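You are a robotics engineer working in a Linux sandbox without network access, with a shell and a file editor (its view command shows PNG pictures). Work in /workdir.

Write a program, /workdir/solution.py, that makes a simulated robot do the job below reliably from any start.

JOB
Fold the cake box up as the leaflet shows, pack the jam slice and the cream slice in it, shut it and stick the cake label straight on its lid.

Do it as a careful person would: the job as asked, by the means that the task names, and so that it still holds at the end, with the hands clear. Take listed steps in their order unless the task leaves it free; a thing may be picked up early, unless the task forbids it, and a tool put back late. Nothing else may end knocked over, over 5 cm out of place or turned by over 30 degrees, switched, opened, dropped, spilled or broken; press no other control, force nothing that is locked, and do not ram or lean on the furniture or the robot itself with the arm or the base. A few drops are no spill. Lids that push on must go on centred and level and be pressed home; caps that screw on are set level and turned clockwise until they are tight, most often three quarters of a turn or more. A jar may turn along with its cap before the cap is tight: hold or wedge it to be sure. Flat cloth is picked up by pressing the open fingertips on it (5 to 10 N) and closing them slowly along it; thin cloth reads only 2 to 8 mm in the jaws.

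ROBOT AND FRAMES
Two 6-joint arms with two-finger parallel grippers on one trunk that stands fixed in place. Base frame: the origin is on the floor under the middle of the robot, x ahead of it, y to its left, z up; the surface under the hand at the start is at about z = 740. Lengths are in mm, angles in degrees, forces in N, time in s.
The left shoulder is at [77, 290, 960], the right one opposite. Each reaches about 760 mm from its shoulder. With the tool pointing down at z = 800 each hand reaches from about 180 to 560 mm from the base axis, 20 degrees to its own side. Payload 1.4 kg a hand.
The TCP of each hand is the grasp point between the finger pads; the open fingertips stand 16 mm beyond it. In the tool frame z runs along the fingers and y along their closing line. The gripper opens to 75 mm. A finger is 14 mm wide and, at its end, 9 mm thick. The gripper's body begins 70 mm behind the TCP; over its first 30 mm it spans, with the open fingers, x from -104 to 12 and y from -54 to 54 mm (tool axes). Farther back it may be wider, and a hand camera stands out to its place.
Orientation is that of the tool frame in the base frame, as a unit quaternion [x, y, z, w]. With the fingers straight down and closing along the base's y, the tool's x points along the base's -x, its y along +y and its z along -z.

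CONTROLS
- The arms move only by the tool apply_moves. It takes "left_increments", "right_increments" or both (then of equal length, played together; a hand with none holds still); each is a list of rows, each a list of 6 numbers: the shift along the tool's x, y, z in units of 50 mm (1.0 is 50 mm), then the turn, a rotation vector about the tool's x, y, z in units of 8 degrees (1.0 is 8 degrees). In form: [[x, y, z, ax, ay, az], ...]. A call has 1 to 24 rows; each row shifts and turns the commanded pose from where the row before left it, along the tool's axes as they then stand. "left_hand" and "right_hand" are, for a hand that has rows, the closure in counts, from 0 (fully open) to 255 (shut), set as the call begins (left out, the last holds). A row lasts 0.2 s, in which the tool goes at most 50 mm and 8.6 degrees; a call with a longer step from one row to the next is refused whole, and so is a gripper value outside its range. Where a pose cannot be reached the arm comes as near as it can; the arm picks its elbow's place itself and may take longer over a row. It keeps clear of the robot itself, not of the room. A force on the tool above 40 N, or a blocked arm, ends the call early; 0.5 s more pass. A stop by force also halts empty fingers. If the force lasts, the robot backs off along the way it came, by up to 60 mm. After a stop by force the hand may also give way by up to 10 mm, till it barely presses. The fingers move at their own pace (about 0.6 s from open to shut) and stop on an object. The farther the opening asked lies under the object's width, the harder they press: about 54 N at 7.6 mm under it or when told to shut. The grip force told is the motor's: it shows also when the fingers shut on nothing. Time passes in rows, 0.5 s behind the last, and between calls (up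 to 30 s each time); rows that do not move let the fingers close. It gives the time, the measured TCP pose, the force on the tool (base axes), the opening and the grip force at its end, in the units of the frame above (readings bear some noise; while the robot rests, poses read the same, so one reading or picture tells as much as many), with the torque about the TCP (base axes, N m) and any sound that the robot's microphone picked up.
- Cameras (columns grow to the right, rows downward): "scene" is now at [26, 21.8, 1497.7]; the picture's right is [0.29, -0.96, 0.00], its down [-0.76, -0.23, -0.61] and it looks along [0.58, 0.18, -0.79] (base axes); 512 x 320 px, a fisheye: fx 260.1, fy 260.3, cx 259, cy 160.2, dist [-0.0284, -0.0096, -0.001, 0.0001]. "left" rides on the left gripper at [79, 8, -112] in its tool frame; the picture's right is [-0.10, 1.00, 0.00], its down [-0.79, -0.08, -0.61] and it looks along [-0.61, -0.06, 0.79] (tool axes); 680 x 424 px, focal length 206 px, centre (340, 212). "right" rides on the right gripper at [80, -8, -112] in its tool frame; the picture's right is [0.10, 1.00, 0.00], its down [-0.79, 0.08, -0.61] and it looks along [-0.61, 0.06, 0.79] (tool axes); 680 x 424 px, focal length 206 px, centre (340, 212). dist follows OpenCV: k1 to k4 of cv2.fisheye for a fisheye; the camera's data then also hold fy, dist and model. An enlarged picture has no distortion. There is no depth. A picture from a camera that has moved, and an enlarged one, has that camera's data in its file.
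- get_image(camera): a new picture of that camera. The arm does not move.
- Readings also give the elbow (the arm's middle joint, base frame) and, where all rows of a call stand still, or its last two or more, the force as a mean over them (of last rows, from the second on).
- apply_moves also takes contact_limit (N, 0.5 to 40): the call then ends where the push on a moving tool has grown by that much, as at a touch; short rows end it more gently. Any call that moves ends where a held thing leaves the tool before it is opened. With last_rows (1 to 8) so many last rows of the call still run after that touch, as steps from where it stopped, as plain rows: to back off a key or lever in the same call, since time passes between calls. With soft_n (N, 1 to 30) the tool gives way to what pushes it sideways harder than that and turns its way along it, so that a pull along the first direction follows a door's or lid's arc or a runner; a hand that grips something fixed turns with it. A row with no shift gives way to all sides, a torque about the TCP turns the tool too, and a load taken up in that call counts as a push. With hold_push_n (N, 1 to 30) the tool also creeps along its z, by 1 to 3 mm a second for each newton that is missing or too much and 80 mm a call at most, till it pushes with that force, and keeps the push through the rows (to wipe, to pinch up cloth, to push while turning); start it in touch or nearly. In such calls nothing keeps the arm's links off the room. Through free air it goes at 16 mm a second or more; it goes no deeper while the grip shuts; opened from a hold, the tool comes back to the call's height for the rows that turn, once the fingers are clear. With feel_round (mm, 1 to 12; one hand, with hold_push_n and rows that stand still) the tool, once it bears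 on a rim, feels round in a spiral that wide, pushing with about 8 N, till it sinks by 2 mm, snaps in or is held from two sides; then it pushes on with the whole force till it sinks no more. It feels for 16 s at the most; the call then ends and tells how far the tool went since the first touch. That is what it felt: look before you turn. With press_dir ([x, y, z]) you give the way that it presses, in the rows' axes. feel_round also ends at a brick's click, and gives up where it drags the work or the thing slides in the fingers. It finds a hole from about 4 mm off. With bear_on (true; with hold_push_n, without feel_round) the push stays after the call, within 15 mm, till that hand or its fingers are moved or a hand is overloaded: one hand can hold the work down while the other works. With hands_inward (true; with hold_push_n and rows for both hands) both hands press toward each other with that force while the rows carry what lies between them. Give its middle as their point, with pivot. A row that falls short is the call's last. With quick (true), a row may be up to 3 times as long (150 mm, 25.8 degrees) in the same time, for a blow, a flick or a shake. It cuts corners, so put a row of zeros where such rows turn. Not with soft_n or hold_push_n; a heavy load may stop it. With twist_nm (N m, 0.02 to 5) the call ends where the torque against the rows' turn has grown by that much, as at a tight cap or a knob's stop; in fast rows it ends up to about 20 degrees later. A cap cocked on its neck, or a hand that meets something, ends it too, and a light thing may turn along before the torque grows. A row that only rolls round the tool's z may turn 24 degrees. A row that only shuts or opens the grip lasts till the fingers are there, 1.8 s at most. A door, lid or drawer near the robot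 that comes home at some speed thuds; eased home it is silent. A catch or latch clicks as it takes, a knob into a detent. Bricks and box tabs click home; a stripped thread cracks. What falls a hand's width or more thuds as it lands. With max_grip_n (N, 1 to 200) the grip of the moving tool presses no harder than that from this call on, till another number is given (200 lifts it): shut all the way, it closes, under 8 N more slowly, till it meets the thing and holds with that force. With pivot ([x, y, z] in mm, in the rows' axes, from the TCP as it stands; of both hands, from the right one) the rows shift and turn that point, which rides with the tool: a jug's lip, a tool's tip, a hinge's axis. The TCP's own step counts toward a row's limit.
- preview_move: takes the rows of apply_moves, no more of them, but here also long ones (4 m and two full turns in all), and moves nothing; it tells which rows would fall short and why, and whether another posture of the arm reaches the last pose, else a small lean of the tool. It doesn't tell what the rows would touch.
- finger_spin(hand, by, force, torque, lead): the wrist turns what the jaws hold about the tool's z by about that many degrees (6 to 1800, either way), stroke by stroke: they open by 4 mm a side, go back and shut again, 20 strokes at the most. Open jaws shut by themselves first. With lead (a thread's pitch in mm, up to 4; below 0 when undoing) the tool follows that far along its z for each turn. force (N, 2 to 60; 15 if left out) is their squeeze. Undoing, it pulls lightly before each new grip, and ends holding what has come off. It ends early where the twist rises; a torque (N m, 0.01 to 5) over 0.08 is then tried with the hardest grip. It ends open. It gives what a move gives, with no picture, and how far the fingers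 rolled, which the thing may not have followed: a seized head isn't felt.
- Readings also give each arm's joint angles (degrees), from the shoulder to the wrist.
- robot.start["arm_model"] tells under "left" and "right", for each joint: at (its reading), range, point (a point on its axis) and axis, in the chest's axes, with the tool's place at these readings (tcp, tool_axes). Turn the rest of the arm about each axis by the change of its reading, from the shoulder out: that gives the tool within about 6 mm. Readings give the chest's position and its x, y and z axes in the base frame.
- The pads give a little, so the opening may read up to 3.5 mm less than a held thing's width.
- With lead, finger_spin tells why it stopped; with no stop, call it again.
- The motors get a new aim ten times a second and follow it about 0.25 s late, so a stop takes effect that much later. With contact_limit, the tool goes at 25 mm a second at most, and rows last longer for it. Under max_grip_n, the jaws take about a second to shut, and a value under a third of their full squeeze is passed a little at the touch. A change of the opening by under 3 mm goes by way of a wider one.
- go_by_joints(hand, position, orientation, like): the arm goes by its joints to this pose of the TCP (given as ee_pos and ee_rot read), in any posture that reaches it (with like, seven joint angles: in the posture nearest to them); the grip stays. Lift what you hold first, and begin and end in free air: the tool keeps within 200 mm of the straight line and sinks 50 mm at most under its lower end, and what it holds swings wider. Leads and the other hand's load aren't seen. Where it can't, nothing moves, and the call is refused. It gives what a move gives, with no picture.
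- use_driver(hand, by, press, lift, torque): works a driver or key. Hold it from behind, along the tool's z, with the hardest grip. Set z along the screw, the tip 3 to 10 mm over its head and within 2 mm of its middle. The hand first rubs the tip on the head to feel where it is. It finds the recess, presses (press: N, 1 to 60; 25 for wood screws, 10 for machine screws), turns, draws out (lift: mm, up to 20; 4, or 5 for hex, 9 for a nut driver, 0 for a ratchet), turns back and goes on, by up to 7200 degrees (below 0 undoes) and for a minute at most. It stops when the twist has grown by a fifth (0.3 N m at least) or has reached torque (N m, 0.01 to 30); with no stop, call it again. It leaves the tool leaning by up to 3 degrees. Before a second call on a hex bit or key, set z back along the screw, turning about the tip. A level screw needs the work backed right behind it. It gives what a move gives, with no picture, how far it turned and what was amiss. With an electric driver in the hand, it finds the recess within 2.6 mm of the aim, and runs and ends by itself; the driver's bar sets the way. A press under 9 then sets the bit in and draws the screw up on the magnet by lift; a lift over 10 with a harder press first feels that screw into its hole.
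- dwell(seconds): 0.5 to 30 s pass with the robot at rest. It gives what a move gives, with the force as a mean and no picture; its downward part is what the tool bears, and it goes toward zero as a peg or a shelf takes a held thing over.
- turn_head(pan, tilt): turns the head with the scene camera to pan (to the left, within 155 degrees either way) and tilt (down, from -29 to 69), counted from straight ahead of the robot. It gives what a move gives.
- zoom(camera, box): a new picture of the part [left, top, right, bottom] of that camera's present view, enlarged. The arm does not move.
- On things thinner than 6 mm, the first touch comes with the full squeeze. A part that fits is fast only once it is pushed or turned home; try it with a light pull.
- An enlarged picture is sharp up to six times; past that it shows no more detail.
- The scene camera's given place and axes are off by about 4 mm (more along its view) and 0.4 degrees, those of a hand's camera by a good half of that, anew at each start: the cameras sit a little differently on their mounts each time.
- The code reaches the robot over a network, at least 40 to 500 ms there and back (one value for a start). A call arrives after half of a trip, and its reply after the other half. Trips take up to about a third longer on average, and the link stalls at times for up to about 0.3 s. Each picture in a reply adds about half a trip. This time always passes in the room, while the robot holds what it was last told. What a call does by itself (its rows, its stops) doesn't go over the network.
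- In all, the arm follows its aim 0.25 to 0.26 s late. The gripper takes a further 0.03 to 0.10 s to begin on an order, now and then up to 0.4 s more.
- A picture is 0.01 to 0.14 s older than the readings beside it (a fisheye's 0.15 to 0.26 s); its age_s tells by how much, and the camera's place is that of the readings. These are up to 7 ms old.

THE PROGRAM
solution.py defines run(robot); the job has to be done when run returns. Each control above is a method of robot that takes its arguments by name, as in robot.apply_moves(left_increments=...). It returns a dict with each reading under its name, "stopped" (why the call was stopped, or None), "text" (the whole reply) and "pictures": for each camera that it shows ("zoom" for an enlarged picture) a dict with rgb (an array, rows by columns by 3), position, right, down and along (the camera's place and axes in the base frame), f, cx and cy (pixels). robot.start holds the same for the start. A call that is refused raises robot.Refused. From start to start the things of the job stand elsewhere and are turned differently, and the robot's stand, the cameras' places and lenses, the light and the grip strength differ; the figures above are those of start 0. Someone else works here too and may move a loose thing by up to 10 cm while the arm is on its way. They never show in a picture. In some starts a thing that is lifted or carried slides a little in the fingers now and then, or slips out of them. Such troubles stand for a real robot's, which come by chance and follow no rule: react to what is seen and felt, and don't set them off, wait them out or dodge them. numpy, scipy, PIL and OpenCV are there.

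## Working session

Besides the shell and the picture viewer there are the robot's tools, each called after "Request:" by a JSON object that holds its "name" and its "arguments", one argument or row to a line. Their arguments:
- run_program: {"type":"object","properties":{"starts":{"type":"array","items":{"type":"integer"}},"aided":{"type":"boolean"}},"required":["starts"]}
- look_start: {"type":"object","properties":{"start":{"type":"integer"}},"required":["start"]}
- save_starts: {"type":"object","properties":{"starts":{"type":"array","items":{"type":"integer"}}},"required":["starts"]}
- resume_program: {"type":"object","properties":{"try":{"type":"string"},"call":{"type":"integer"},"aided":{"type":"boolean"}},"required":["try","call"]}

Start 0 reads:
clock: 0.0
left_ee_pos: [307.7, 120.6, 955.4]
left_ee_rot: [0.002, 1.0, 0.004, -0.011]
left_force: [-0.9, 0.7, 0.0]
left_moment: [0.01, 0.03, 0.01]
left_finger_gap: 75.0
left_gripper_force: 0.0
left_joint angles: [31.5, 16.8, 0.0, 91.1, 73.4, 89.8, 31.3]
left_elbow: [143.8, 249.0, 1210.0]
right_ee_pos: [358.5, -165.4, 955.2]
right_ee_rot: [0.0, 1.0, 0.003, 0.0]
right_force: [0.0, 0.0, -0.2]
right_moment: [0.02, 0.02, 0.0]
right_finger_gap: 74.8
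right_gripper_force: 0.1
right_joint angles: [21.4, 21.3, 0.0, 84.9, 73.8, 89.7, 21.4]
right_elbow: [165.6, -257.3, 1209.3]
chest position: [-0.1, 0.0, 960.0]
chest axes: [[1.0, -0.0004, 0.0], [0.0004, 1.0, 0.0], [0.0, 0.0, 1.0]]
head pan, tilt: [16.9, 52.6]
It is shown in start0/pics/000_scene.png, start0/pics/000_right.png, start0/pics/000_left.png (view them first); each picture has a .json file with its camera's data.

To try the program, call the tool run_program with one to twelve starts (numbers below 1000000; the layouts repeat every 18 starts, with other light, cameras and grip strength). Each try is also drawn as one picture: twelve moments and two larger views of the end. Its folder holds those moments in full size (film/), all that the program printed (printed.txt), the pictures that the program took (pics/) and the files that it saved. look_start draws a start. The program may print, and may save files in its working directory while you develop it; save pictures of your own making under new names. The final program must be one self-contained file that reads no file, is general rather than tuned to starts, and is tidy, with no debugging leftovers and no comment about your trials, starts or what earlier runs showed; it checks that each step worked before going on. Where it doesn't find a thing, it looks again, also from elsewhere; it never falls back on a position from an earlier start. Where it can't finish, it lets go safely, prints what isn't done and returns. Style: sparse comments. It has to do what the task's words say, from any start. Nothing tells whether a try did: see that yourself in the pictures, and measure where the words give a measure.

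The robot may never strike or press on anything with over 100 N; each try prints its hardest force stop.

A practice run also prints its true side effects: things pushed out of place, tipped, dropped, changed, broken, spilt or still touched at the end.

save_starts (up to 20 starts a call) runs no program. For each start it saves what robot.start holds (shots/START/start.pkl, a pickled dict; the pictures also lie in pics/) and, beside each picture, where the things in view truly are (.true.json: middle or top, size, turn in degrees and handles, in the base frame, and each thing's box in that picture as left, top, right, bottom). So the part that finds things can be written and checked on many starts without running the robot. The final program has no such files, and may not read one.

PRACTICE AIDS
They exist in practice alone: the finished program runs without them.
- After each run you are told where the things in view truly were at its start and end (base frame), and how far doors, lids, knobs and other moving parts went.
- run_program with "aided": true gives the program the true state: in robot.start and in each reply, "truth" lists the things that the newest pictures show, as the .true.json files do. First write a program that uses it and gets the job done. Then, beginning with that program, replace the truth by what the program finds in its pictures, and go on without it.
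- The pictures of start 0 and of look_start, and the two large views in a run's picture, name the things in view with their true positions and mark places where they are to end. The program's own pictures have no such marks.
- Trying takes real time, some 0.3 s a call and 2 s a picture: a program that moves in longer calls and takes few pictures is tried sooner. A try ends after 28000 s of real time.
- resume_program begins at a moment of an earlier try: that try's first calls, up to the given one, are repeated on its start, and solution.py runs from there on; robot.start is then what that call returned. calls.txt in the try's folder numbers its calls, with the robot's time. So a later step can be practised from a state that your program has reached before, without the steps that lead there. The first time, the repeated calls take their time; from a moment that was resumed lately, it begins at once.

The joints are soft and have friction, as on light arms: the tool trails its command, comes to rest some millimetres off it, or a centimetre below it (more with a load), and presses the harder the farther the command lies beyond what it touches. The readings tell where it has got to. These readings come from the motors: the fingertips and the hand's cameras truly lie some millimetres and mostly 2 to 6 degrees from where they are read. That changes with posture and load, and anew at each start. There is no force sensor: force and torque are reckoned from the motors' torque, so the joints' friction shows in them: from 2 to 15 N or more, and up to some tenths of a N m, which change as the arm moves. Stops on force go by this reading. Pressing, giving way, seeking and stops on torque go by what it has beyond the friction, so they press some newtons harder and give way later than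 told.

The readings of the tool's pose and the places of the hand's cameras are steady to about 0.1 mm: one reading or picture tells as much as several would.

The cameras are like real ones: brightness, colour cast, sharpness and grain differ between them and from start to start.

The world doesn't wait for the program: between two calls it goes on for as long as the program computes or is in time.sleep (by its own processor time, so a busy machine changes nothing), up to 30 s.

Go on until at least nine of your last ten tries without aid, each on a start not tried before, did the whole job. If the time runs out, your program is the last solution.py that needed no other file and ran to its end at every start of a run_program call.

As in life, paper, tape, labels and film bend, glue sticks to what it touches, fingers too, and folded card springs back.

```bash
cd /workdir; ls -laR . | head -50; cat start0/pics/*.json; nproc; free -g; python3 -c "import cv2, numpy, scipy; print(cv2.__version__, numpy.__version__, scipy.__version__)"; python3 --version
```

```text
.:
total 16
drwxr-xr-x  4 agent agent 4096 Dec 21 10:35 .
drwxr-xr-x 22 root  root  4096 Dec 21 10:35 ..
drwxr-xr-x  2 agent agent 4096 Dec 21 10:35 pics
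drwxr-xr-x  3 agent agent 4096 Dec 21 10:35 start0

./pics:
total 8
drwxr-xr-x 2 agent agent 4096 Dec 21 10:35 .
drwxr-xr-x 4 agent agent 4096 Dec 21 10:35 ..

./start0:
total 12
drwxr-xr-x 3 agent agent 4096 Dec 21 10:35 .
drwxr-xr-x 4 agent agent 4096 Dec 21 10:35 ..
drwxr-xr-x 2 agent agent 4096 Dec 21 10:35 pics

./start0/pics:
total 948
drwxr-xr-x 2 agent agent   4096 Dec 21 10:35 .
drwxr-xr-x 3 agent agent   4096 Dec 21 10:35 ..
-rw-r--r-- 1 agent agent    194 Jan  1  1970 000_left.json
-rw-r--r-- 1 agent agent 365497 Jan  1  1970 000_left.png
-rw-r--r-- 1 agent agent    196 Jan  1  1970 000_right.json
-rw-r--r-- 1 agent agent 354947 Jan  1  1970 000_right.png
-rw-r--r-- 1 agent agent    271 Jan  1  1970 000_scene.json
-rw-r--r-- 1 agent agent 222425 Jan  1  1970 000_scene.png
{"position": [230.0, 127.2, 1069.2], "right": [0.1009, 0.9949, 0.0062], "down": [0.7995, -0.0848, 0.5947], "along": [0.5921, -0.055, -0.804], "f": 206.3, "cx": 340.0, "cy": 212.0, "age_s": 0.04}{"position": [278.2, -173.4, 1066.2], "right": [-0.0976, 0.9953, 0.0051], "down": [0.7873, 0.0741, 0.612], "along": [0.6087, 0.0637, -0.7908], "f": 206.3, "cx": 340.0, "cy": 212.0, "age_s": 0.023}{"position": [26.0, 21.8, 1497.7], "right": [0.2906, -0.9569, 0.0], "down": [-0.7599, -0.2308, -0.6077], "along": [0.5814, 0.1766, -0.7942], "f": 260.1, "cx": 259.0, "cy": 160.2, "fy": 260.3, "dist": [-0.0284, -0.0096, -0.001, 0.0001], "model": "fisheye", "age_s": 0.215}2
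               total        used        free      shared  buff/cache   available
Mem:               3           0           3           0           0           3
Swap:              0           0           0
4.12.0 2.3.5 1.16.1
Python 3.13.15
```

View /workdir/start0/pics/000_scene.png

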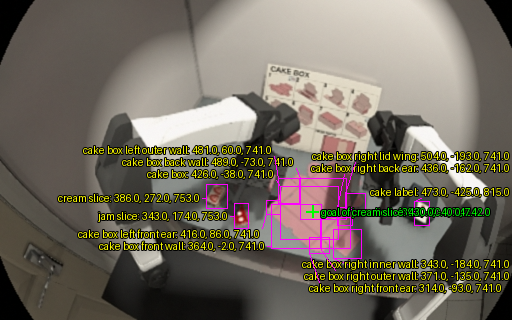

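View /workdir/start0/pics/000_right.png

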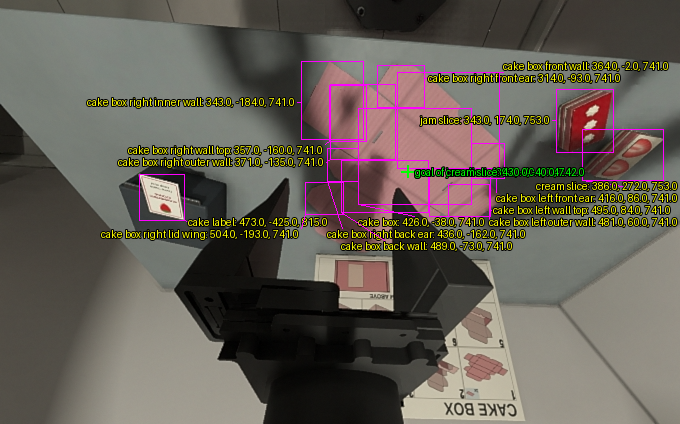

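View /workdir/start0/pics/000_left.png

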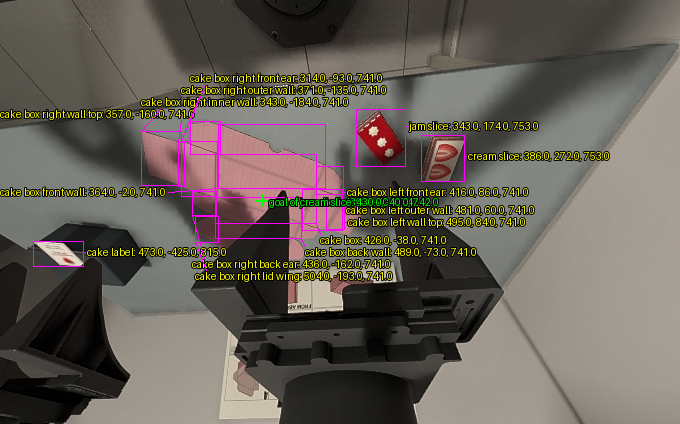

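Request:
{"name": "save_starts", "arguments": {
  "starts": [0,1,2,3,4,5,6,7,8,9,10,11,12,13,14,15,16,17]
}}

```text
shots/0: start.pkl, pics/000_scene.true.json, pics/000_right.true.json, pics/000_left.true.json
shots/1: start.pkl, pics/000_scene.true.json, pics/000_right.true.json, pics/000_left.true.json
shots/2: start.pkl, pics/000_scene.true.json, pics/000_right.true.json, pics/000_left.true.json
shots/3: start.pkl, pics/000_scene.true.json, pics/000_right.true.json, pics/000_left.true.json
shots/4: start.pkl, pics/000_scene.true.json, pics/000_right.true.json, pics/000_left.true.json
shots/5: start.pkl, pics/000_scene.true.json, pics/000_right.true.json, pics/000_left.true.json
shots/6: start.pkl, pics/000_scene.true.json, pics/000_right.true.json, pics/000_left.true.json
shots/7: start.pkl, pics/000_scene.true.json, pics/000_right.true.json, pics/000_left.true.json
shots/8: start.pkl, pics/000_scene.true.json, pics/000_right.true.json, pics/000_left.true.json
shots/9: start.pkl, pics/000_scene.true.json, pics/000_right.true.json, pics/000_left.true.json
shots/10: start.pkl, pics/000_scene.true.json, pics/000_right.true.json, pics/000_left.true.json
shots/11: start.pkl, pics/000_scene.true.json, pics/000_right.true.json, pics/000_left.true.json
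shots/12: start.pkl, pics/000_scene.true.json, pics/000_right.true.json, pics/000_left.true.json
shots/13: start.pkl, pics/000_scene.true.json, pics/000_right.true.json, pics/000_left.true.json
shots/14: start.pkl, pics/000_scene.true.json, pics/000_right.true.json, pics/000_left.true.json
shots/15: start.pkl, pics/000_scene.true.json, pics/000_right.true.json, pics/000_left.true.json
shots/16: start.pkl, pics/000_scene.true.json, pics/000_right.true.json, pics/000_left.true.json
shots/17: start.pkl, pics/000_scene.true.json, pics/000_right.true.json, pics/000_left.true.json
```

Request:
{"name": "look_start", "arguments": {
  "start": 1
}}

```text
clock: 0.0
left_ee_pos: [264.1, 76.8, 1005.5]
left_ee_rot: [-0.001, 1.0, 0.001, 0.004]
left_force: [0.3, -0.6, 0.0]
left_moment: [0.0, -0.03, 0.0]
left_finger_gap: 75.0
left_gripper_force: 0.0
left_joint angles: [42.1, 13.6, 0.0, 83.4, 82.8, 90.4, 42.2]
left_elbow: [117.6, 243.9, 1217.0]
right_ee_pos: [297.7, -151.8, 977.0]
right_ee_rot: [0.001, 1.0, 0.005, 0.001]
right_force: [0.1, 0.1, -0.5]
right_moment: [0.0, -0.03, 0.0]
right_finger_gap: 75.0
right_gripper_force: 0.2
right_joint angles: [27.5, 9.8, 0.0, 94.6, 75.2, 89.5, 27.6]
right_elbow: [118.7, -267.9, 1220.5]
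chest position: [0.1, -0.1, 959.9]
chest axes: [[1.0, -0.0004, 0.0], [0.0004, 1.0, 0.0], [0.0, 0.0, 1.0]]
head pan, tilt: [5.7, 65.3]
pictures: runs/002_start1/pics/000_scene.png, runs/002_start1/pics/000_right.png, runs/002_start1/pics/000_left.png
```

```bash
cd /workdir; ls shots/0/pics; cat shots/0/pics/000_scene.true.json; python3 -c "
import pickle
d=pickle.load(open('shots/0/start.pkl','rb'))
for k,v in d.items():
    if k!='pictures': print(k, v)
print({k:{kk:(vv if kk!='rgb' else vv.shape) for kk,vv in v.items()} for k,v in d['pictures'].items()})
"
```

```text
000_left.json
000_left.png
000_left.true.json
000_right.json
000_right.png
000_right.true.json
000_scene.json
000_scene.png
000_scene.true.json
{"time_s": 0.0, "things": [{"name": "cake box", "centre": [426.0, -38.0, 741.0], "size": [171.0, 92.0, 2.0], "yaw": -120.0, "tilt": 0, "foot_top_z": [740.0, 742.0], "box": [280, 186, 338, 239]}, {"name": "jam slice", "centre": [343.0, 174.0, 753.0], "size": [70.0, 42.0, 27.0], "yaw": -146.0, "tilt": 0, "foot_top_z": [740.0, 767.0], "box": [234, 203, 248, 228]}, {"name": "cake box inside", "top": [430.0, -40.0, 742.0], "size": [132.0, 66.0], "yaw": -120.0}, {"name": "cream slice", "centre": [386.0, 272.0, 753.0], "size": [70.0, 42.0, 27.0], "yaw": -6.0, "tilt": 0, "foot_top_z": [740.0, 767.0], "box": [206, 184, 227, 208]}, {"name": "cake label", "centre": [473.0, -425.0, 815.0], "size": [48.0, 70.0, 0.0], "yaw": -106.0, "tilt": 0, "foot_top_z": [815.0, 816.0], "box": [414, 201, 429, 225]}, {"name": "cake box right wall top", "centre": [357.0, -160.0, 741.0], "moves": "turns", "axis": [-0.87, 0.49, 0.0], "pivot": [358.0, -158.0, 741.0], "now": -0.0, "shut_open": [90.0, 0.0]}, {"name": "cake box right inner wall", "centre": [343.0, -184.0, 741.0], "handles": [[334.0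, -199.0, 741.0]], "moves": "turns", "axis": [-0.87, 0.49, 0.0], "pivot": [356.0, -162.0, 741.0], "now": -0.0, "shut_open": [90.0, 0.0], "box": [333, 229, 361, 258]}, {"name": "cake box right outer wall", "centre": [371.0, -135.0, 741.0], "moves": "turns", "axis": [-0.87, 0.49, 0.0], "pivot": [384.0, -112.0, 741.0], "now": -0.0, "shut_open": [90.0, 0.0], "box": [320, 217, 350, 248]}, {"name": "cake box right back ear", "centre": [436.0, -162.0, 741.0], "handles": [[426.0, -173.0, 741.0]], "moves": "turns", "axis": [-0.87, 0.49, 0.0], "pivot": [448.0, -146.0, 741.0], "now": 0.0, "shut_open": [90.0, 0.0], "box": [337, 207, 352, 225]}, {"name": "cake box right front ear", "centre": [314.0, -93.0, 741.0], "handles": [[310.0, -107.0, 741.0]], "moves": "turns", "axis": [-0.87, 0.49, 0.0], "pivot": [322.0, -75.0, 741.0], "now": -0.0, "shut_open": [90.0, 0.0], "box": [309, 237, 329, 253]}, {"name": "cake box left front ear", "centre": [416.0, 86.0, 741.0], "handles": [[426.0, 97.0, 741.0]], "moves": "turns", "axis": [0.87, -0.49, 0.0], "pivot": [404.0, 71.0, 741.0], "now": -0.0, "shut_open": [90.0, 0.0], "box": [266, 200, 280, 214]}, {"name": "cake box front wall", "centre": [364.0, -2.0, 741.0], "moves": "turns", "axis": [0.49, 0.87, 0.0], "pivot": [386.0, -15.0, 741.0], "now": 0.0, "shut_open": [90.0, 0.0], "box": [271, 204, 321, 248]}, {"name": "cake box right lid wing", "centre": [504.0, -193.0, 741.0], "handles": [[503.0, -212.0, 741.0]], "moves": "turns", "axis": [-0.87, 0.49, 0.0], "pivot": [511.0, -175.0, 741.0], "now": 0.0, "shut_open": [90.0, 0.0], "box": [345, 193, 365, 209]}, {"name": "cake box back wall", "centre": [489.0, -73.0, 741.0], "moves": "turns", "axis": [-0.49, -0.87, 0.0], "pivot": [466.0, -60.0, 741.0], "now": -0.0, "shut_open": [90.0, 0.0], "box": [300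, 178, 346, 219]}, {"name": "cake box left outer wall", "centre": [481.0, 60.0, 741.0], "moves": "turns", "axis": [0.87, -0.49, 0.0], "pivot": [468.0, 37.0, 741.0], "now": -0.0, "shut_open": [90.0, 0.0], "box": [278, 178, 299, 203]}, {"name": "cake box left wall top", "centre": [495.0, 84.0, 741.0], "moves": "turns", "axis": [0.87, -0.49, 0.0], "pivot": [494.0, 82.0, 741.0], "now": -0.0, "shut_open": [90.0, 0.0]}]}stopped None
text clock: 0.0
left_ee_pos: [307.7, 120.6, 955.4]
left_ee_rot: [0.002, 1.0, 0.004, -0.011]
left_force: [-0.9, 0.7, 0.0]
left_moment: [0.01, 0.03, 0.01]
left_finger_gap: 75.0
left_gripper_force: 0.0
left_joint angles: [31.5, 16.8, 0.0, 91.1, 73.4, 89.8, 31.3]
left_elbow: [143.8, 249.0, 1210.0]
right_ee_pos: [358.5, -165.4, 955.2]
right_ee_rot: [0.0, 1.0, 0.003, 0.0]
right_force: [0.0, 0.0, -0.2]
right_moment: [0.02, 0.02, 0.0]
right_finger_gap: 74.8
right_gripper_force: 0.1
right_joint angles: [21.4, 21.3, 0.0, 84.9, 73.8, 89.7, 21.4]
right_elbow: [165.6, -257.3, 1209.3]
chest position: [-0.1, 0.0, 960.0]
chest axes: [[1.0, -0.0004, 0.0], [0.0004, 1.0, 0.0], [0.0, 0.0, 1.0]]
head pan, tilt: [16.9, 52.6]
clock 0.0
left_ee_pos [307.7, 120.6, 955.4]
left_ee_rot [0.002, 1.0, 0.004, -0.011]
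left_force [-0.9, 0.7, 0.0]
left_moment [0.01, 0.03, 0.01]
left_finger_gap 75.0
left_gripper_force 0.0
left_joint angles [31.5, 16.8, 0.0, 91.1, 73.4, 89.8, 31.3]
left_elbow [143.8, 249.0, 1210.0]
right_ee_pos [358.5, -165.4, 955.2]
right_ee_rot [0.0, 1.0, 0.003, 0.0]
right_force [0.0, 0.0, -0.2]
right_moment [0.02, 0.02, 0.0]
right_finger_gap 74.8
right_gripper_force 0.1
right_joint angles [21.4, 21.3, 0.0, 84.9, 73.8, 89.7, 21.4]
right_elbow [165.6, -257.3, 1209.3]
chest position [-0.1, 0.0, 960.0]
chest axes [[1.0, -0.0004, 0.0], [0.0004, 1.0, 0.0], [0.0, 0.0, 1.0]]
head pan, tilt [16.9, 52.6]
arm_model {'left': {'at': [31.49, 16.76, 0.0, 91.09, 73.43, 89.79, 31.31], 'range': [[-148.0, 173.0], [-88.0, 118.0], [0.0, 0.0], [2.0, 175.0], [-88.0, 88.0], [2.0, 178.0], [-118.0, 118.0]], 'point': [[60.0, 300.0, -40.9], [77.0, 289.5, 0.0], [77.0, 289.5, 0.0], [142.0, 249.8, 252.8], [356.5, 118.4, 234.8], [388.8, 98.6, 159.9], [354.4, 119.5, 125.5]], 'axis': [[0.0, 0.0, -1.0], [0.5223, 0.8527, 0.0], [0.0, 0.0, 0.0], [0.5223, 0.8527, 0.0], [0.5223, 0.8527, 0.0], [0.8525, -0.5222, -0.0224], [0.021, -0.0086, 0.9997]], 'slides': [False, False, False, False, False, False, False], 'tcp': [307.6, 120.8, -4.5], 'tool_axes': [[-0.9998, 0.0029, 0.021], [0.0031, 1.0, 0.0085], [-0.021, 0.0086, -0.9997]]}, 'right': {'at': [21.37, 21.27, 0.0, 84.86, 73.78, 89.7, 21.37], 'range': [[-148.0, 173.0], [-88.0, 118.0], [0.0, 0.0], [2.0, 175.0], [-88.0, 88.0], [2.0, 178.0], [-118.0, 118.0]], 'point': [[60.0, -300.0, -40.9], [78.6, -292.7, 0.0], [78.6, -292.7, 0.0], [167.8, -257.8, 246.0], [402.5, -165.9, 235.6], [439.4, -151.5, 161.6], [402.6, -165.7, 126.3]], 'axis': [[0.0, 0.0, 1.0], [-0.3644, 0.9312, 0.0], [0.0, 0.0, 0.0], [-0.3644, 0.9312, 0.0], [-0.3644, 0.9312, 0.0], [-0.9312, -0.3644, -0.0015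], [-0.0005, 0.0054, -1.0]], 'slides': [False, False, False, False, False, False, False], 'tcp': [358.5, -165.0, -4.7], 'tool_axes': [[-1.0, 0.0, 0.0005], [0.0, 1.0, 0.0054], [-0.0005, 0.0054, -1.0]]}}
{'scene': {'position': array([  26. ,   21.8, 1497.7]), 'right': array([ 0.2906, -0.9569,  0.    ]), 'down': array([-0.7599, -0.2308, -0.6077]), 'along': array([ 0.5814,  0.1766, -0.7942]), 'f': 260.1, 'cx': 259.0, 'cy': 160.2, 'fy': 260.3, 'dist': array([-0.0284, -0.0096, -0.001 ,  0.0001]), 'model': 'fisheye', 'age_s': 0.215, 'rgb': (320, 512, 3)}, 'right': {'position': array([ 278.2, -173.4, 1066.2]), 'right': array([-0.0976,  0.9953,  0.0051]), 'down': array([0.7873, 0.0741, 0.612 ]), 'along': array([ 0.6087,  0.0637, -0.7908]), 'f': 206.3, 'cx': 340.0, 'cy': 212.0, 'age_s': 0.023, 'rgb': (424, 680, 3)}, 'left': {'position': array([ 230. ,  127.2, 1069.2]), 'right': array([0.1009, 0.9949, 0.0062]), 'down': array([ 0.7995, -0.0848,  0.5947]), 'along': array([ 0.5921, -0.055 , -0.804 ]), 'f': 206.3, 'cx': 340.0, 'cy': 212.0, 'age_s': 0.04, 'rgb': (424, 680, 3)}}
```

```bash
cd /workdir; python3 -c "
import cv2,numpy as np
ims=[cv2.imread(f'shots/{i}/pics/000_scene.png') for i in range(18)]
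rows=[np.hstack(ims[i:i+3]) for i in range(0,18,3)]
cv2.imwrite('pics/all_scene.png',np.vstack(rows))
"
```

```text
(no output)
```

View /workdir/pics/all_scene.png

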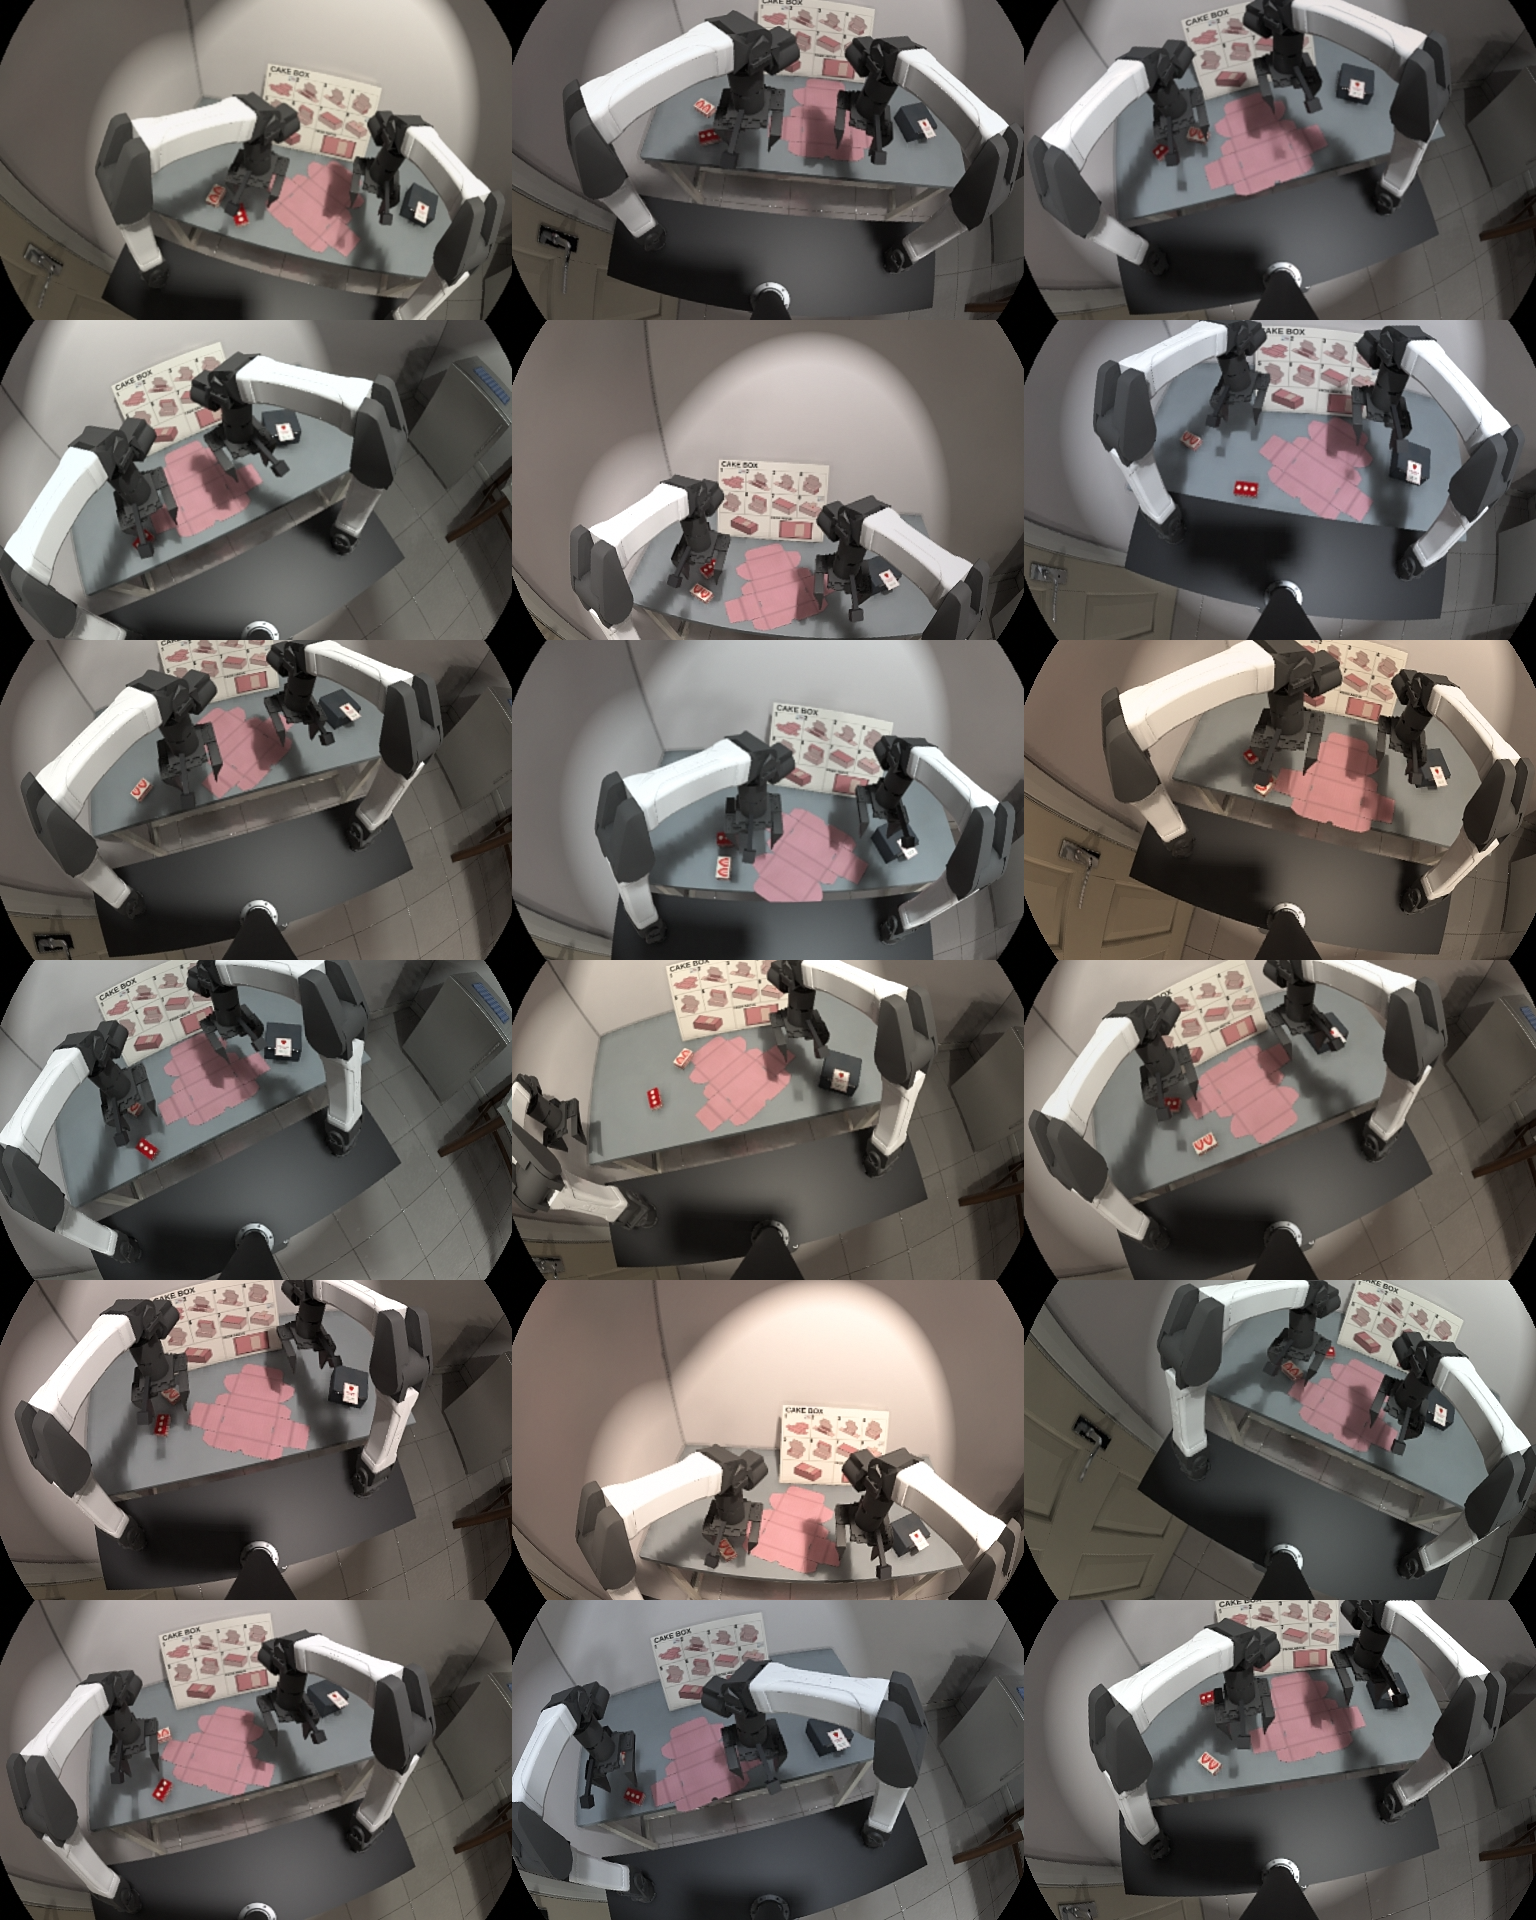

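```bash
cd /workdir; python3 -c "
import json,pickle
for i in range(18):
    T={}
    for c in ['scene','left','right']:
        for t in json.load(open(f'shots/{i}/pics/000_{c}.true.json'))['things']: T[t['name']]=t
    d=pickle.load(open(f'shots/{i}/start.pkl','rb'))
    print(i,[(n[:6],T[n]['centre'],T[n]['yaw'],T[n]['size']) for n in ['cake box','jam slice','cream slice','cake label'] if n in T], d['left_ee_pos'],d['right_ee_pos'])
    if i==4:
        for n,t in T.items(): print('   ',t)
"
cat > solution.py <<'E'
import numpy as np
def run(robot):
    print({k:v for k,v in robot.start.items() if k not in('pictures','text','arm_model')})
    r=robot.apply_moves(left_increments=[[0.3,0.8,-0.1,0,0,0]]*6,right_increments=[[0.3,-0.8,-0.1,0,0,0]]*6)
    print(r['text']); print(r.keys())
    r=robot.turn_head(pan=0,tilt=50)
    print(r['text']); print(r.keys())
    r=robot.get_image(camera='scene')
    print(r['text'])
    for b in ([190,70,330,170],[195,75,265,125],[250,75,320,125],[195,115,265,165],[250,115,320,165],[170,150,350,270]):
        r=robot.zoom(camera='scene',box=b)
        print(r['text'], {k:(v if k!='rgb' else v.shape) for k,v in r['pictures']['zoom'].items()})
E
```

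```text
0 [('cake b', [426.0, -38.0, 741.0], -120.0, [171.0, 92.0, 2.0]), ('jam sl', [343.0, 174.0, 753.0], -146.0, [70.0, 42.0, 27.0]), ('cream ', [386.0, 272.0, 753.0], -6.0, [70.0, 42.0, 27.0]), ('cake l', [473.0, -425.0, 815.0], -106.0, [48.0, 70.0, 0.0])] [307.7, 120.6, 955.4] [358.5, -165.4, 955.2]
1 [('cake b', [476.0, -134.0, 741.0], -90.0, [171.0, 92.0, 2.0]), ('jam sl', [411.0, 244.0, 753.0], 110.0, [70.0, 42.0, 27.0]), ('cream ', [523.0, 289.0, 753.0], -120.0, [70.0, 42.0, 27.0]), ('cake l', [497.0, -486.0, 815.0], -68.0, [48.0, 70.0, 0.0])] [264.1, 76.8, 1005.5] [297.7, -151.8, 977.0]
2 [('cake b', [313.0, -47.0, 741.0], -83.0, [171.0, 92.0, 2.0]), ('jam sl', [420.0, 278.0, 753.0], -59.0, [70.0, 42.0, 27.0]), ('cream ', [436.0, 150.0, 753.0], 60.0, [70.0, 42.0, 27.0]), ('cake l', [436.0, -386.0, 815.0], -119.0, [48.0, 70.0, 0.0])] [306.9, 131.2, 955.8] [312.8, -118.1, 997.4]
3 [('cake b', [407.0, -41.0, 741.0], -89.0, [171.0, 92.0, 2.0]), ('jam sl', [354.0, 199.0, 753.0], -63.0, [70.0, 42.0, 27.0]), ('cream ', [621.0, 228.0, 753.0], -139.0, [70.0, 42.0, 27.0]), ('cake l', [468.0, -371.0, 815.0], -108.0, [48.0, 70.0, 0.0])] [261.1, 78.3, 987.7] [293.6, -159.5, 989.9]
4 [('cake b', [460.0, 22.0, 741.0], -63.0, [171.0, 92.0, 2.0]), ('jam sl', [529.0, 290.0, 753.0], -35.0, [70.0, 42.0, 27.0]), ('cream ', [421.0, 293.0, 753.0], 67.0, [70.0, 42.0, 27.0]), ('cake l', [502.0, -325.0, 815.0], -66.0, [48.0, 70.0, 0.0])] [355.2, 224.6, 978.5] [317.5, -101.7, 982.0]
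    {'name': 'cake box', 'centre': [460.0, 22.0, 741.0], 'size': [171.0, 92.0, 2.0], 'yaw': -63.0, 'tilt': 0, 'foot_top_z': [740.0, 742.0], 'box': [351, 167, 445, 230]}
    {'name': 'jam slice', 'centre': [529.0, 290.0, 753.0], 'size': [70.0, 42.0, 27.0], 'yaw': -35.0, 'tilt': 0, 'foot_top_z': [740.0, 767.0], 'box': [489, 222, 535, 255]}
    {'name': 'cake box inside', 'top': [464.0, 23.0, 742.0], 'size': [132.0, 66.0], 'yaw': -63.0}
    {'name': 'cream slice', 'centre': [421.0, 293.0, 753.0], 'size': [70.0, 42.0, 27.0], 'yaw': 67.0, 'tilt': 0, 'foot_top_z': [740.0, 767.0], 'box': [518, 180, 570, 216]}
    {'name': 'cake label', 'centre': [502.0, -325.0, 815.0], 'size': [48.0, 70.0, 0.0], 'yaw': -66.0, 'tilt': 0, 'foot_top_z': [815.0, 816.0], 'box': [186, 212, 227, 244]}
    {'name': 'cake box left inner wall', 'centre': [385.0, 172.0, 741.0], 'handles': [[377.0, 188.0, 741.0]], 'moves': 'turns', 'axis': [0.89, 0.45, 0.0], 'pivot': [396.0, 149.0, 741.0], 'now': -0.0, 'shut_open': [90.0, 0.0], 'box': [473, 148, 505, 197]}
    {'name': 'cake box left wall top', 'centre': [397.0, 147.0, 741.0], 'moves': 'turns', 'axis': [0.89, 0.45, 0.0], 'pivot': [398.0, 145.0, 741.0], 'now': -0.0, 'shut_open': [90.0, 0.0], 'box': [470, 157, 474, 198]}
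    {'name': 'cake box left outer wall', 'centre': [410.0, 122.0, 741.0], 'moves': 'turns', 'axis': [0.89, 0.45, 0.0], 'pivot': [422.0, 98.0, 741.0], 'now': -0.0, 'shut_open': [90.0, 0.0], 'box': [439, 157, 472, 207]}
    {'name': 'cake box front wall', 'centre': [396.0, -10.0, 741.0], 'moves': 'turns', 'axis': [-0.45, 0.89, 0.0], 'pivot': [419.0, 1.0, 741.0], 'now': 0.0, 'shut_open': [90.0, 0.0], 'box': [342, 141, 438, 197]}
    {'name': 'cake box right front ear', 'centre': [443.0, -102.0, 741.0], 'handles': [[453.0, -113.0, 741.0]], 'moves': 'turns', 'axis': [-0.89, -0.45, 0.0], 'pivot': [432.0, -85.0, 741.0], 'now': -0.0, 'shut_open': [90.0, 0.0], 'box': [326, 176, 351, 202]}
    {'name': 'cake box left front ear', 'centre': [351.0, 82.0, 741.0], 'handles': [[348.0, 97.0, 741.0]], 'moves': 'turns', 'axis': [0.89, 0.45, 0.0], 'pivot': [358.0, 64.0, 741.0], 'now': -0.0, 'shut_open': [90.0, 0.0], 'box': [434, 139, 462, 167]}
    {'name': 'cake box left back ear', 'centre': [477.0, 145.0, 741.0], 'handles': [[467.0, 156.0, 741.0]], 'moves': 'turns', 'axis': [0.89, 0.45, 0.0], 'pivot': [488.0, 129.0, 741.0], 'now': 0.0, 'shut_open': [90.0, 0.0], 'box': [444, 202, 466, 225]}
    {'name': 'cake box right outer wall', 'centre': [510.0, -78.0, 741.0], 'moves': 'turns', 'axis': [-0.89, -0.45, 0.0], 'pivot': [498.0, -55.0, 741.0], 'now': -0.0, 'shut_open': [90.0, 0.0], 'box': [327, 197, 365, 237]}
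    {'name': 'cake box left lid wing', 'centre': [545.0, 172.0, 741.0], 'handles': [[546.0, 192.0, 741.0]], 'moves': 'turns', 'axis': [0.89, 0.45, 0.0], 'pivot': [552.0, 155.0, 741.0], 'now': 0.0, 'shut_open': [90.0, 0.0], 'box': [443, 226, 466, 251]}
    {'name': 'cake box right wall top', 'centre': [523.0, -104.0, 741.0], 'moves': 'turns', 'axis': [-0.89, -0.45, 0.0], 'pivot': [522.0, -102.0, 741.0], 'now': -0.0, 'shut_open': [90.0, 0.0], 'box': [326, 206, 343, 236]}
    {'name': 'cake box right inner wall', 'centre': [535.0, -129.0, 741.0], 'handles': [[543.0, -145.0, 741.0]], 'moves': 'turns', 'axis': [-0.89, -0.45, 0.0], 'pivot': [524.0, -106.0, 741.0], 'now': -0.0, 'shut_open': [90.0, 0.0], 'box': [305, 207, 341, 241]}
5 [('cake b', [320.0, -40.0, 741.0], -117.0, [171.0, 92.0, 2.0]), ('jam sl', [238.0, 159.0, 753.0], -88.0, [70.0, 42.0, 27.0]), ('cream ', [375.0, 386.0, 753.0], 69.0, [70.0, 42.0, 27.0]), ('cake l', [353.0, -340.0, 815.0], -98.0, [48.0, 70.0, 0.0])] [351.6, 176.0, 956.1] [308.0, -135.0, 1007.9]
6 [('cake b', [459.0, -125.0, 741.0], -57.0, [171.0, 92.0, 2.0]), ('jam sl', [643.0, 74.0, 755.0], -158.0, [70.0, 42.0, 27.0]), ('cream ', [425.0, 264.0, 753.0], 128.0, [70.0, 42.0, 27.0]), ('cake l', [480.0, -500.0, 815.0], -75.0, [48.0, 70.0, 0.0])] [270.7, 45.2, 988.4] [329.9, -216.3, 955.5]
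7 [('cake b', [379.0, -127.0, 741.0], 55.0, [171.0, 92.0, 2.0]), ('jam sl', [387.0, 147.0, 753.0], -86.0, [70.0, 42.0, 27.0]), ('cream ', [286.0, 151.0, 753.0], -1.0, [70.0, 42.0, 27.0]), ('cake l', [322.0, -426.0, 815.0], -68.0, [48.0, 70.0, 0.0])] [272.0, 33.6, 956.1] [302.8, -256.3, 955.4]
8 [('cake b', [346.0, -60.0, 741.0], -92.0, [171.0, 92.0, 2.0]), ('jam sl', [418.0, 227.0, 753.0], 145.0, [70.0, 42.0, 27.0]), ('cream ', [318.0, 160.0, 755.0], 158.0, [70.0, 42.0, 27.0]), ('cake l', [471.0, -385.0, 815.0], -67.0, [48.0, 70.0, 0.0])] [256.8, 89.1, 1019.8] [358.6, -166.2, 955.0]
9 [('cake b', [426.0, -101.0, 741.0], -87.0, [171.0, 92.0, 2.0]), ('jam sl', [325.0, 173.0, 753.0], 31.0, [70.0, 42.0, 27.0]), ('cream ', [491.0, 178.0, 753.0], 36.0, [70.0, 42.0, 27.0]), ('cake l', [411.0, -347.0, 815.0], -123.0, [48.0, 70.0, 0.0])] [313.3, 112.8, 955.5] [355.7, -174.0, 955.3]
10 [('cake b', [427.0, -31.0, 741.0], -57.0, [171.0, 92.0, 2.0]), ('jam sl', [444.0, 286.0, 753.0], -169.0, [70.0, 42.0, 27.0]), ('cream ', [578.0, 171.0, 755.0], -43.0, [70.0, 42.0, 27.0]), ('cake l', [336.0, -307.0, 815.0], -120.0, [48.0, 70.0, 0.0])] [257.9, 471.4, 955.1] [356.8, -169.7, 955.4]
11 [('cake b', [463.0, -60.0, 741.0], 103.0, [171.0, 92.0, 2.0]), ('jam sl', [464.0, 190.0, 753.0], -115.0, [70.0, 42.0, 27.0]), ('cream ', [286.0, 113.0, 753.0], 99.0, [70.0, 42.0, 27.0]), ('cake l', [452.0, -402.0, 815.0], -86.0, [48.0, 70.0, 0.0])] [317.3, 96.7, 983.4] [329.6, -217.6, 979.4]
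12 [('cake b', [348.0, -58.0, 741.0], -117.0, [171.0, 92.0, 2.0]), ('jam sl', [409.0, 214.0, 753.0], -17.0, [70.0, 42.0, 27.0]), ('cream ', [520.0, 174.0, 753.0], 35.0, [70.0, 42.0, 27.0]), ('cake l', [346.0, -393.0, 815.0], -117.0, [48.0, 70.0, 0.0])] [311.9, 118.2, 995.9] [374.6, -229.8, 955.1]
13 [('cake b', [466.0, -9.0, 741.0], -108.0, [171.0, 92.0, 2.0]), ('jam sl', [516.0, 182.0, 755.0], 4.0, [70.0, 42.0, 27.0]), ('cream ', [400.0, 182.0, 753.0], 41.0, [70.0, 42.0, 27.0]), ('cake l', [414.0, -450.0, 815.0], -68.0, [48.0, 70.0, 0.0])] [311.2, 121.7, 955.9] [289.1, -167.1, 990.3]
14 [('cake b', [442.0, 21.0, 741.0], -96.0, [171.0, 92.0, 2.0]), ('jam sl', [642.0, 169.0, 753.0], 116.0, [70.0, 42.0, 27.0]), ('cream ', [507.0, 240.0, 755.0], -115.0, [70.0, 42.0, 27.0]), ('cake l', [553.0, -289.0, 815.0], -89.0, [48.0, 70.0, 0.0])] [355.6, 173.9, 955.4] [321.3, -93.7, 955.5]
15 [('cake b', [453.0, -2.0, 741.0], -122.0, [171.0, 92.0, 2.0]), ('jam sl', [392.0, 184.0, 753.0], -40.0, [70.0, 42.0, 27.0]), ('cream ', [605.0, 166.0, 755.0], -84.0, [70.0, 42.0, 27.0]), ('cake l', [537.0, -475.0, 815.0], -76.0, [48.0, 70.0, 0.0])] [358.5, 170.1, 956.1] [339.9, -200.9, 955.4]
16 [('cake b', [403.0, 99.0, 741.0], -80.0, [171.0, 92.0, 2.0]), ('jam sl', [377.0, 354.0, 753.0], 61.0, [70.0, 42.0, 27.0]), ('cream ', [541.0, 383.0, 753.0], 16.0, [70.0, 42.0, 27.0]), ('cake l', [378.0, -337.0, 815.0], -83.0, [48.0, 70.0, 0.0])] [291.7, 266.5, 997.9] [267.3, -59.6, 955.5]
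17 [('cake b', [383.0, -158.0, 741.0], -83.0, [171.0, 92.0, 2.0]), ('jam sl', [549.0, 160.0, 753.0], 99.0, [70.0, 42.0, 27.0]), ('cream ', [303.0, 168.0, 753.0], 44.0, [70.0, 42.0, 27.0]), ('cake l', [427.0, -468.0, 815.0], -89.0, [48.0, 70.0, 0.0])] [276.7, 11.1, 957.9] [308.6, -246.8, 1006.3]
```

Request:
{"name": "run_program", "arguments": {
  "starts": [4],
  "aided": true
}}

```text
start 4: the program ran to its end; ended at 5 s after 9 calls; force stops 0; side effects: none; picture: runs/003_start4/film.png
truly, at the start (base frame, mm): cake box middle [460.0, 22.0, 741.0], turned -63.0 degrees; jam slice middle [529.0, 290.0, 753.0], turned -35.0 degrees; cake box inside top [464.0, 23.0, 742.0], turned -63.0 degrees; cream slice middle [421.0, 293.0, 753.0], turned 67.0 degrees; cake label middle [502.0, -325.0, 815.0], turned -66.0 degrees; cake box left inner wall middle [385.0, 172.0, 741.0], turned to -0.0 degrees (shut 90.0, open 0.0); cake box left wall top middle [397.0, 147.0, 741.0], turned to -0.0 degrees (shut 90.0, open 0.0); cake box left outer wall middle [410.0, 122.0, 741.0], turned to -0.0 degrees (shut 90.0, open 0.0); cake box front wall middle [396.0, -10.0, 741.0], turned to 0.0 degrees (shut 90.0, open 0.0); cake box right front ear middle [443.0, -102.0, 741.0], turned to -0.0 degrees (shut 90.0, open 0.0); cake box left front ear middle [351.0, 82.0, 741.0], turned to -0.0 degrees (shut 90.0, open 0.0); cake box left back ear middle [477.0, 145.0, 741.0], turned to 0.0 degrees (shut 90.0, open 0.0); cake box right outer wall middle [510.0, -78.0, 741.0], turned to -0.0 degrees (shut 90.0, open 0.0); cake box left lid wing middle [545.0, 172.0, 741.0], turned to 0.0 degrees (shut 90.0, open 0.0); cake box right wall top middle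 [523.0, -104.0, 741.0], turned to -0.0 degrees (shut 90.0, open 0.0); cake box right inner wall middle [535.0, -129.0, 741.0], turned to -0.0 degrees (shut 90.0, open 0.0)
truly, at the end (base frame, mm): cake box middle [460.0, 22.0, 741.0], turned -63.0 degrees; jam slice middle [529.0, 290.0, 753.0], turned -35.0 degrees; cake box inside top [464.0, 23.0, 742.0], turned -63.0 degrees; cream slice middle [421.0, 293.0, 753.0], turned 67.0 degrees; cake label middle [502.0, -325.0, 815.0], turned -66.0 degrees; label feeder middle [545.0, -306.0, 777.0], turned -66.0 degrees; cake box left inner wall middle [385.0, 172.0, 741.0], turned to -0.0 degrees (shut 90.0, open 0.0); cake box right front ear middle [443.0, -102.0, 741.0], turned to -0.0 degrees (shut 90.0, open 0.0); cake box left wall top middle [397.0, 147.0, 741.0], turned to -0.0 degrees (shut 90.0, open 0.0)
truly, parts that move: cake box left inner wall turns from 90 (shut) to 0 (open) degrees: -0 at the start, -0 to -0 on the way, -0 at the end; cake box left wall top turns from 90 (shut) to 0 (open) degrees: -0 at the start, -0 to -0 on the way, -0 at the end; cake box left outer wall turns from 90 (shut) to 0 (open) degrees: -0 at the start, -0 to -0 on the way, -0 at the end; cake box front wall turns from 90 (shut) to 0 (open) degrees: 0 at the start, 0 to 0 on the way, 0 at the end; cake box right front ear turns from 90 (shut) to 0 (open) degrees: -0 at the start, -0 to -0 on the way, -0 at the end; cake box left front ear turns from 90 (shut) to 0 (open) degrees: -0 at the start, -0 to -0 on the way, -0 at the end; cake box left back ear turns from 90 (shut) to 0 (open) degrees: 0 at the start, 0 to 0 on the way, 0 at the end; cake box right outer wall turns from 90 (shut) to 0 (open) degrees: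 -0 at the start, -0 to -0 on the way, -0 at the end
6.1, -291.8, 1218.7]
chest position: [-0.0, 0.1, 960.0]
chest axes: [[1.0, 0.0, 0.0], [0.0, 1.0, 0.0], [0.0, 0.0, 1.0]]
head pan, tilt: [-0.1, 49.9]
dict_keys(['stopped', 'text', 'clock', 'left_ee_pos', 'left_ee_rot', 'left_force', 'left_moment', 'left_finger_gap', 'left_gripper_force', 'left_joint angles', 'left_elbow', 'right_ee_pos', 'right_ee_rot', 'right_force', 'right_moment', 'right_finger_gap', 'right_gripper_force', 'right_joint angles', 'right_elbow', 'chest position', 'chest axes', 'head pan, tilt', 'truth', 'pictures'])
taken
3.40 times; it has an f, cx and cy of its own {'position': array([ 3.1900e+01, -1.0000e-01,  1.5013e+03]), 'right': array([-0.0012, -1.    ,  0.    ]), 'down': array([-0.7652,  0.0009, -0.6438]), 'along': array([ 6.438e-01, -7.000e-04, -7.652e-01]), 'f': 883.8, 'cx': 251.9, 'cy': 403.7, 'age_s': 0.24, 'rgb': (512, 512, 3)}
6.88 times; it has an f, cx and cy of its own {'position': array([ 3.1900e+01, -1.0000e-01,  1.5013e+03]), 'right': array([-0.0012, -1.    ,  0.    ]), 'down': array([-0.7652,  0.0009, -0.6438]), 'along': array([ 6.438e-01, -7.000e-04, -7.652e-01]), 'f': 1788.5, 'cx': 469.0, 'cy': 689.6, 'age_s': 0.239, 'rgb': (512, 512, 3)}
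6.90 times; it has an f, cx and cy of its own {'position': array([ 3.1900e+01, -1.0000e-01,  1.5013e+03]), 'right': array([-0.0012, -1.    ,  0.    ]), 'down': array([-0.7652,  0.0009, -0.6438]), 'along': array([ 6.438e-01, -7.000e-04, -7.652e-01]), 'f': 1795.0, 'cx': 64.3, 'cy': 690.7, 'age_s': 0.229, 'rgb': (512, 512, 3)}
7.08 times; it has an f, cx and cy of its own {'position': array([ 3.1900e+01, -1.0000e-01,  1.5013e+03]), 'right': array([-0.0012, -1.    ,  0.    ]), 'down': array([-0.7652,  0.0009, -0.6438]), 'along': array([ 6.438e-01, -7.000e-04, -7.652e-01]), 'f': 1842.0, 'cx': 468.7, 'cy': 403.9, 'age_s': 0.241, 'rgb': (512, 512, 3)}
7.11 times; it has an f, cx and cy of its own {'position': array([ 3.1900e+01, -1.0000e-01,  1.5013e+03]), 'right': array([-0.0012, -1.    ,  0.    ]), 'down': array([-0.7652,  0.0009, -0.6438]), 'along': array([ 6.438e-01, -7.000e-04, -7.652e-01]), 'f': 1849.0, 'cx': 64.3, 'cy': 404.0, 'age_s': 0.241, 'rgb': (512, 512, 3)}
2.53 times; it has an f, cx and cy of its own {'position': array([ 3.1900e+01, -1.0000e-01,  1.5013e+03]), 'right': array([-0.0012, -1.    ,  0.    ]), 'down': array([-0.7652,  0.0009, -0.6438]), 'along': array([ 6.438e-01, -7.000e-04, -7.652e-01]), 'f': 657.1, 'cx': 252.6, 'cy': 113.2, 'age_s': 0.24, 'rgb': (512, 512, 3)}
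```

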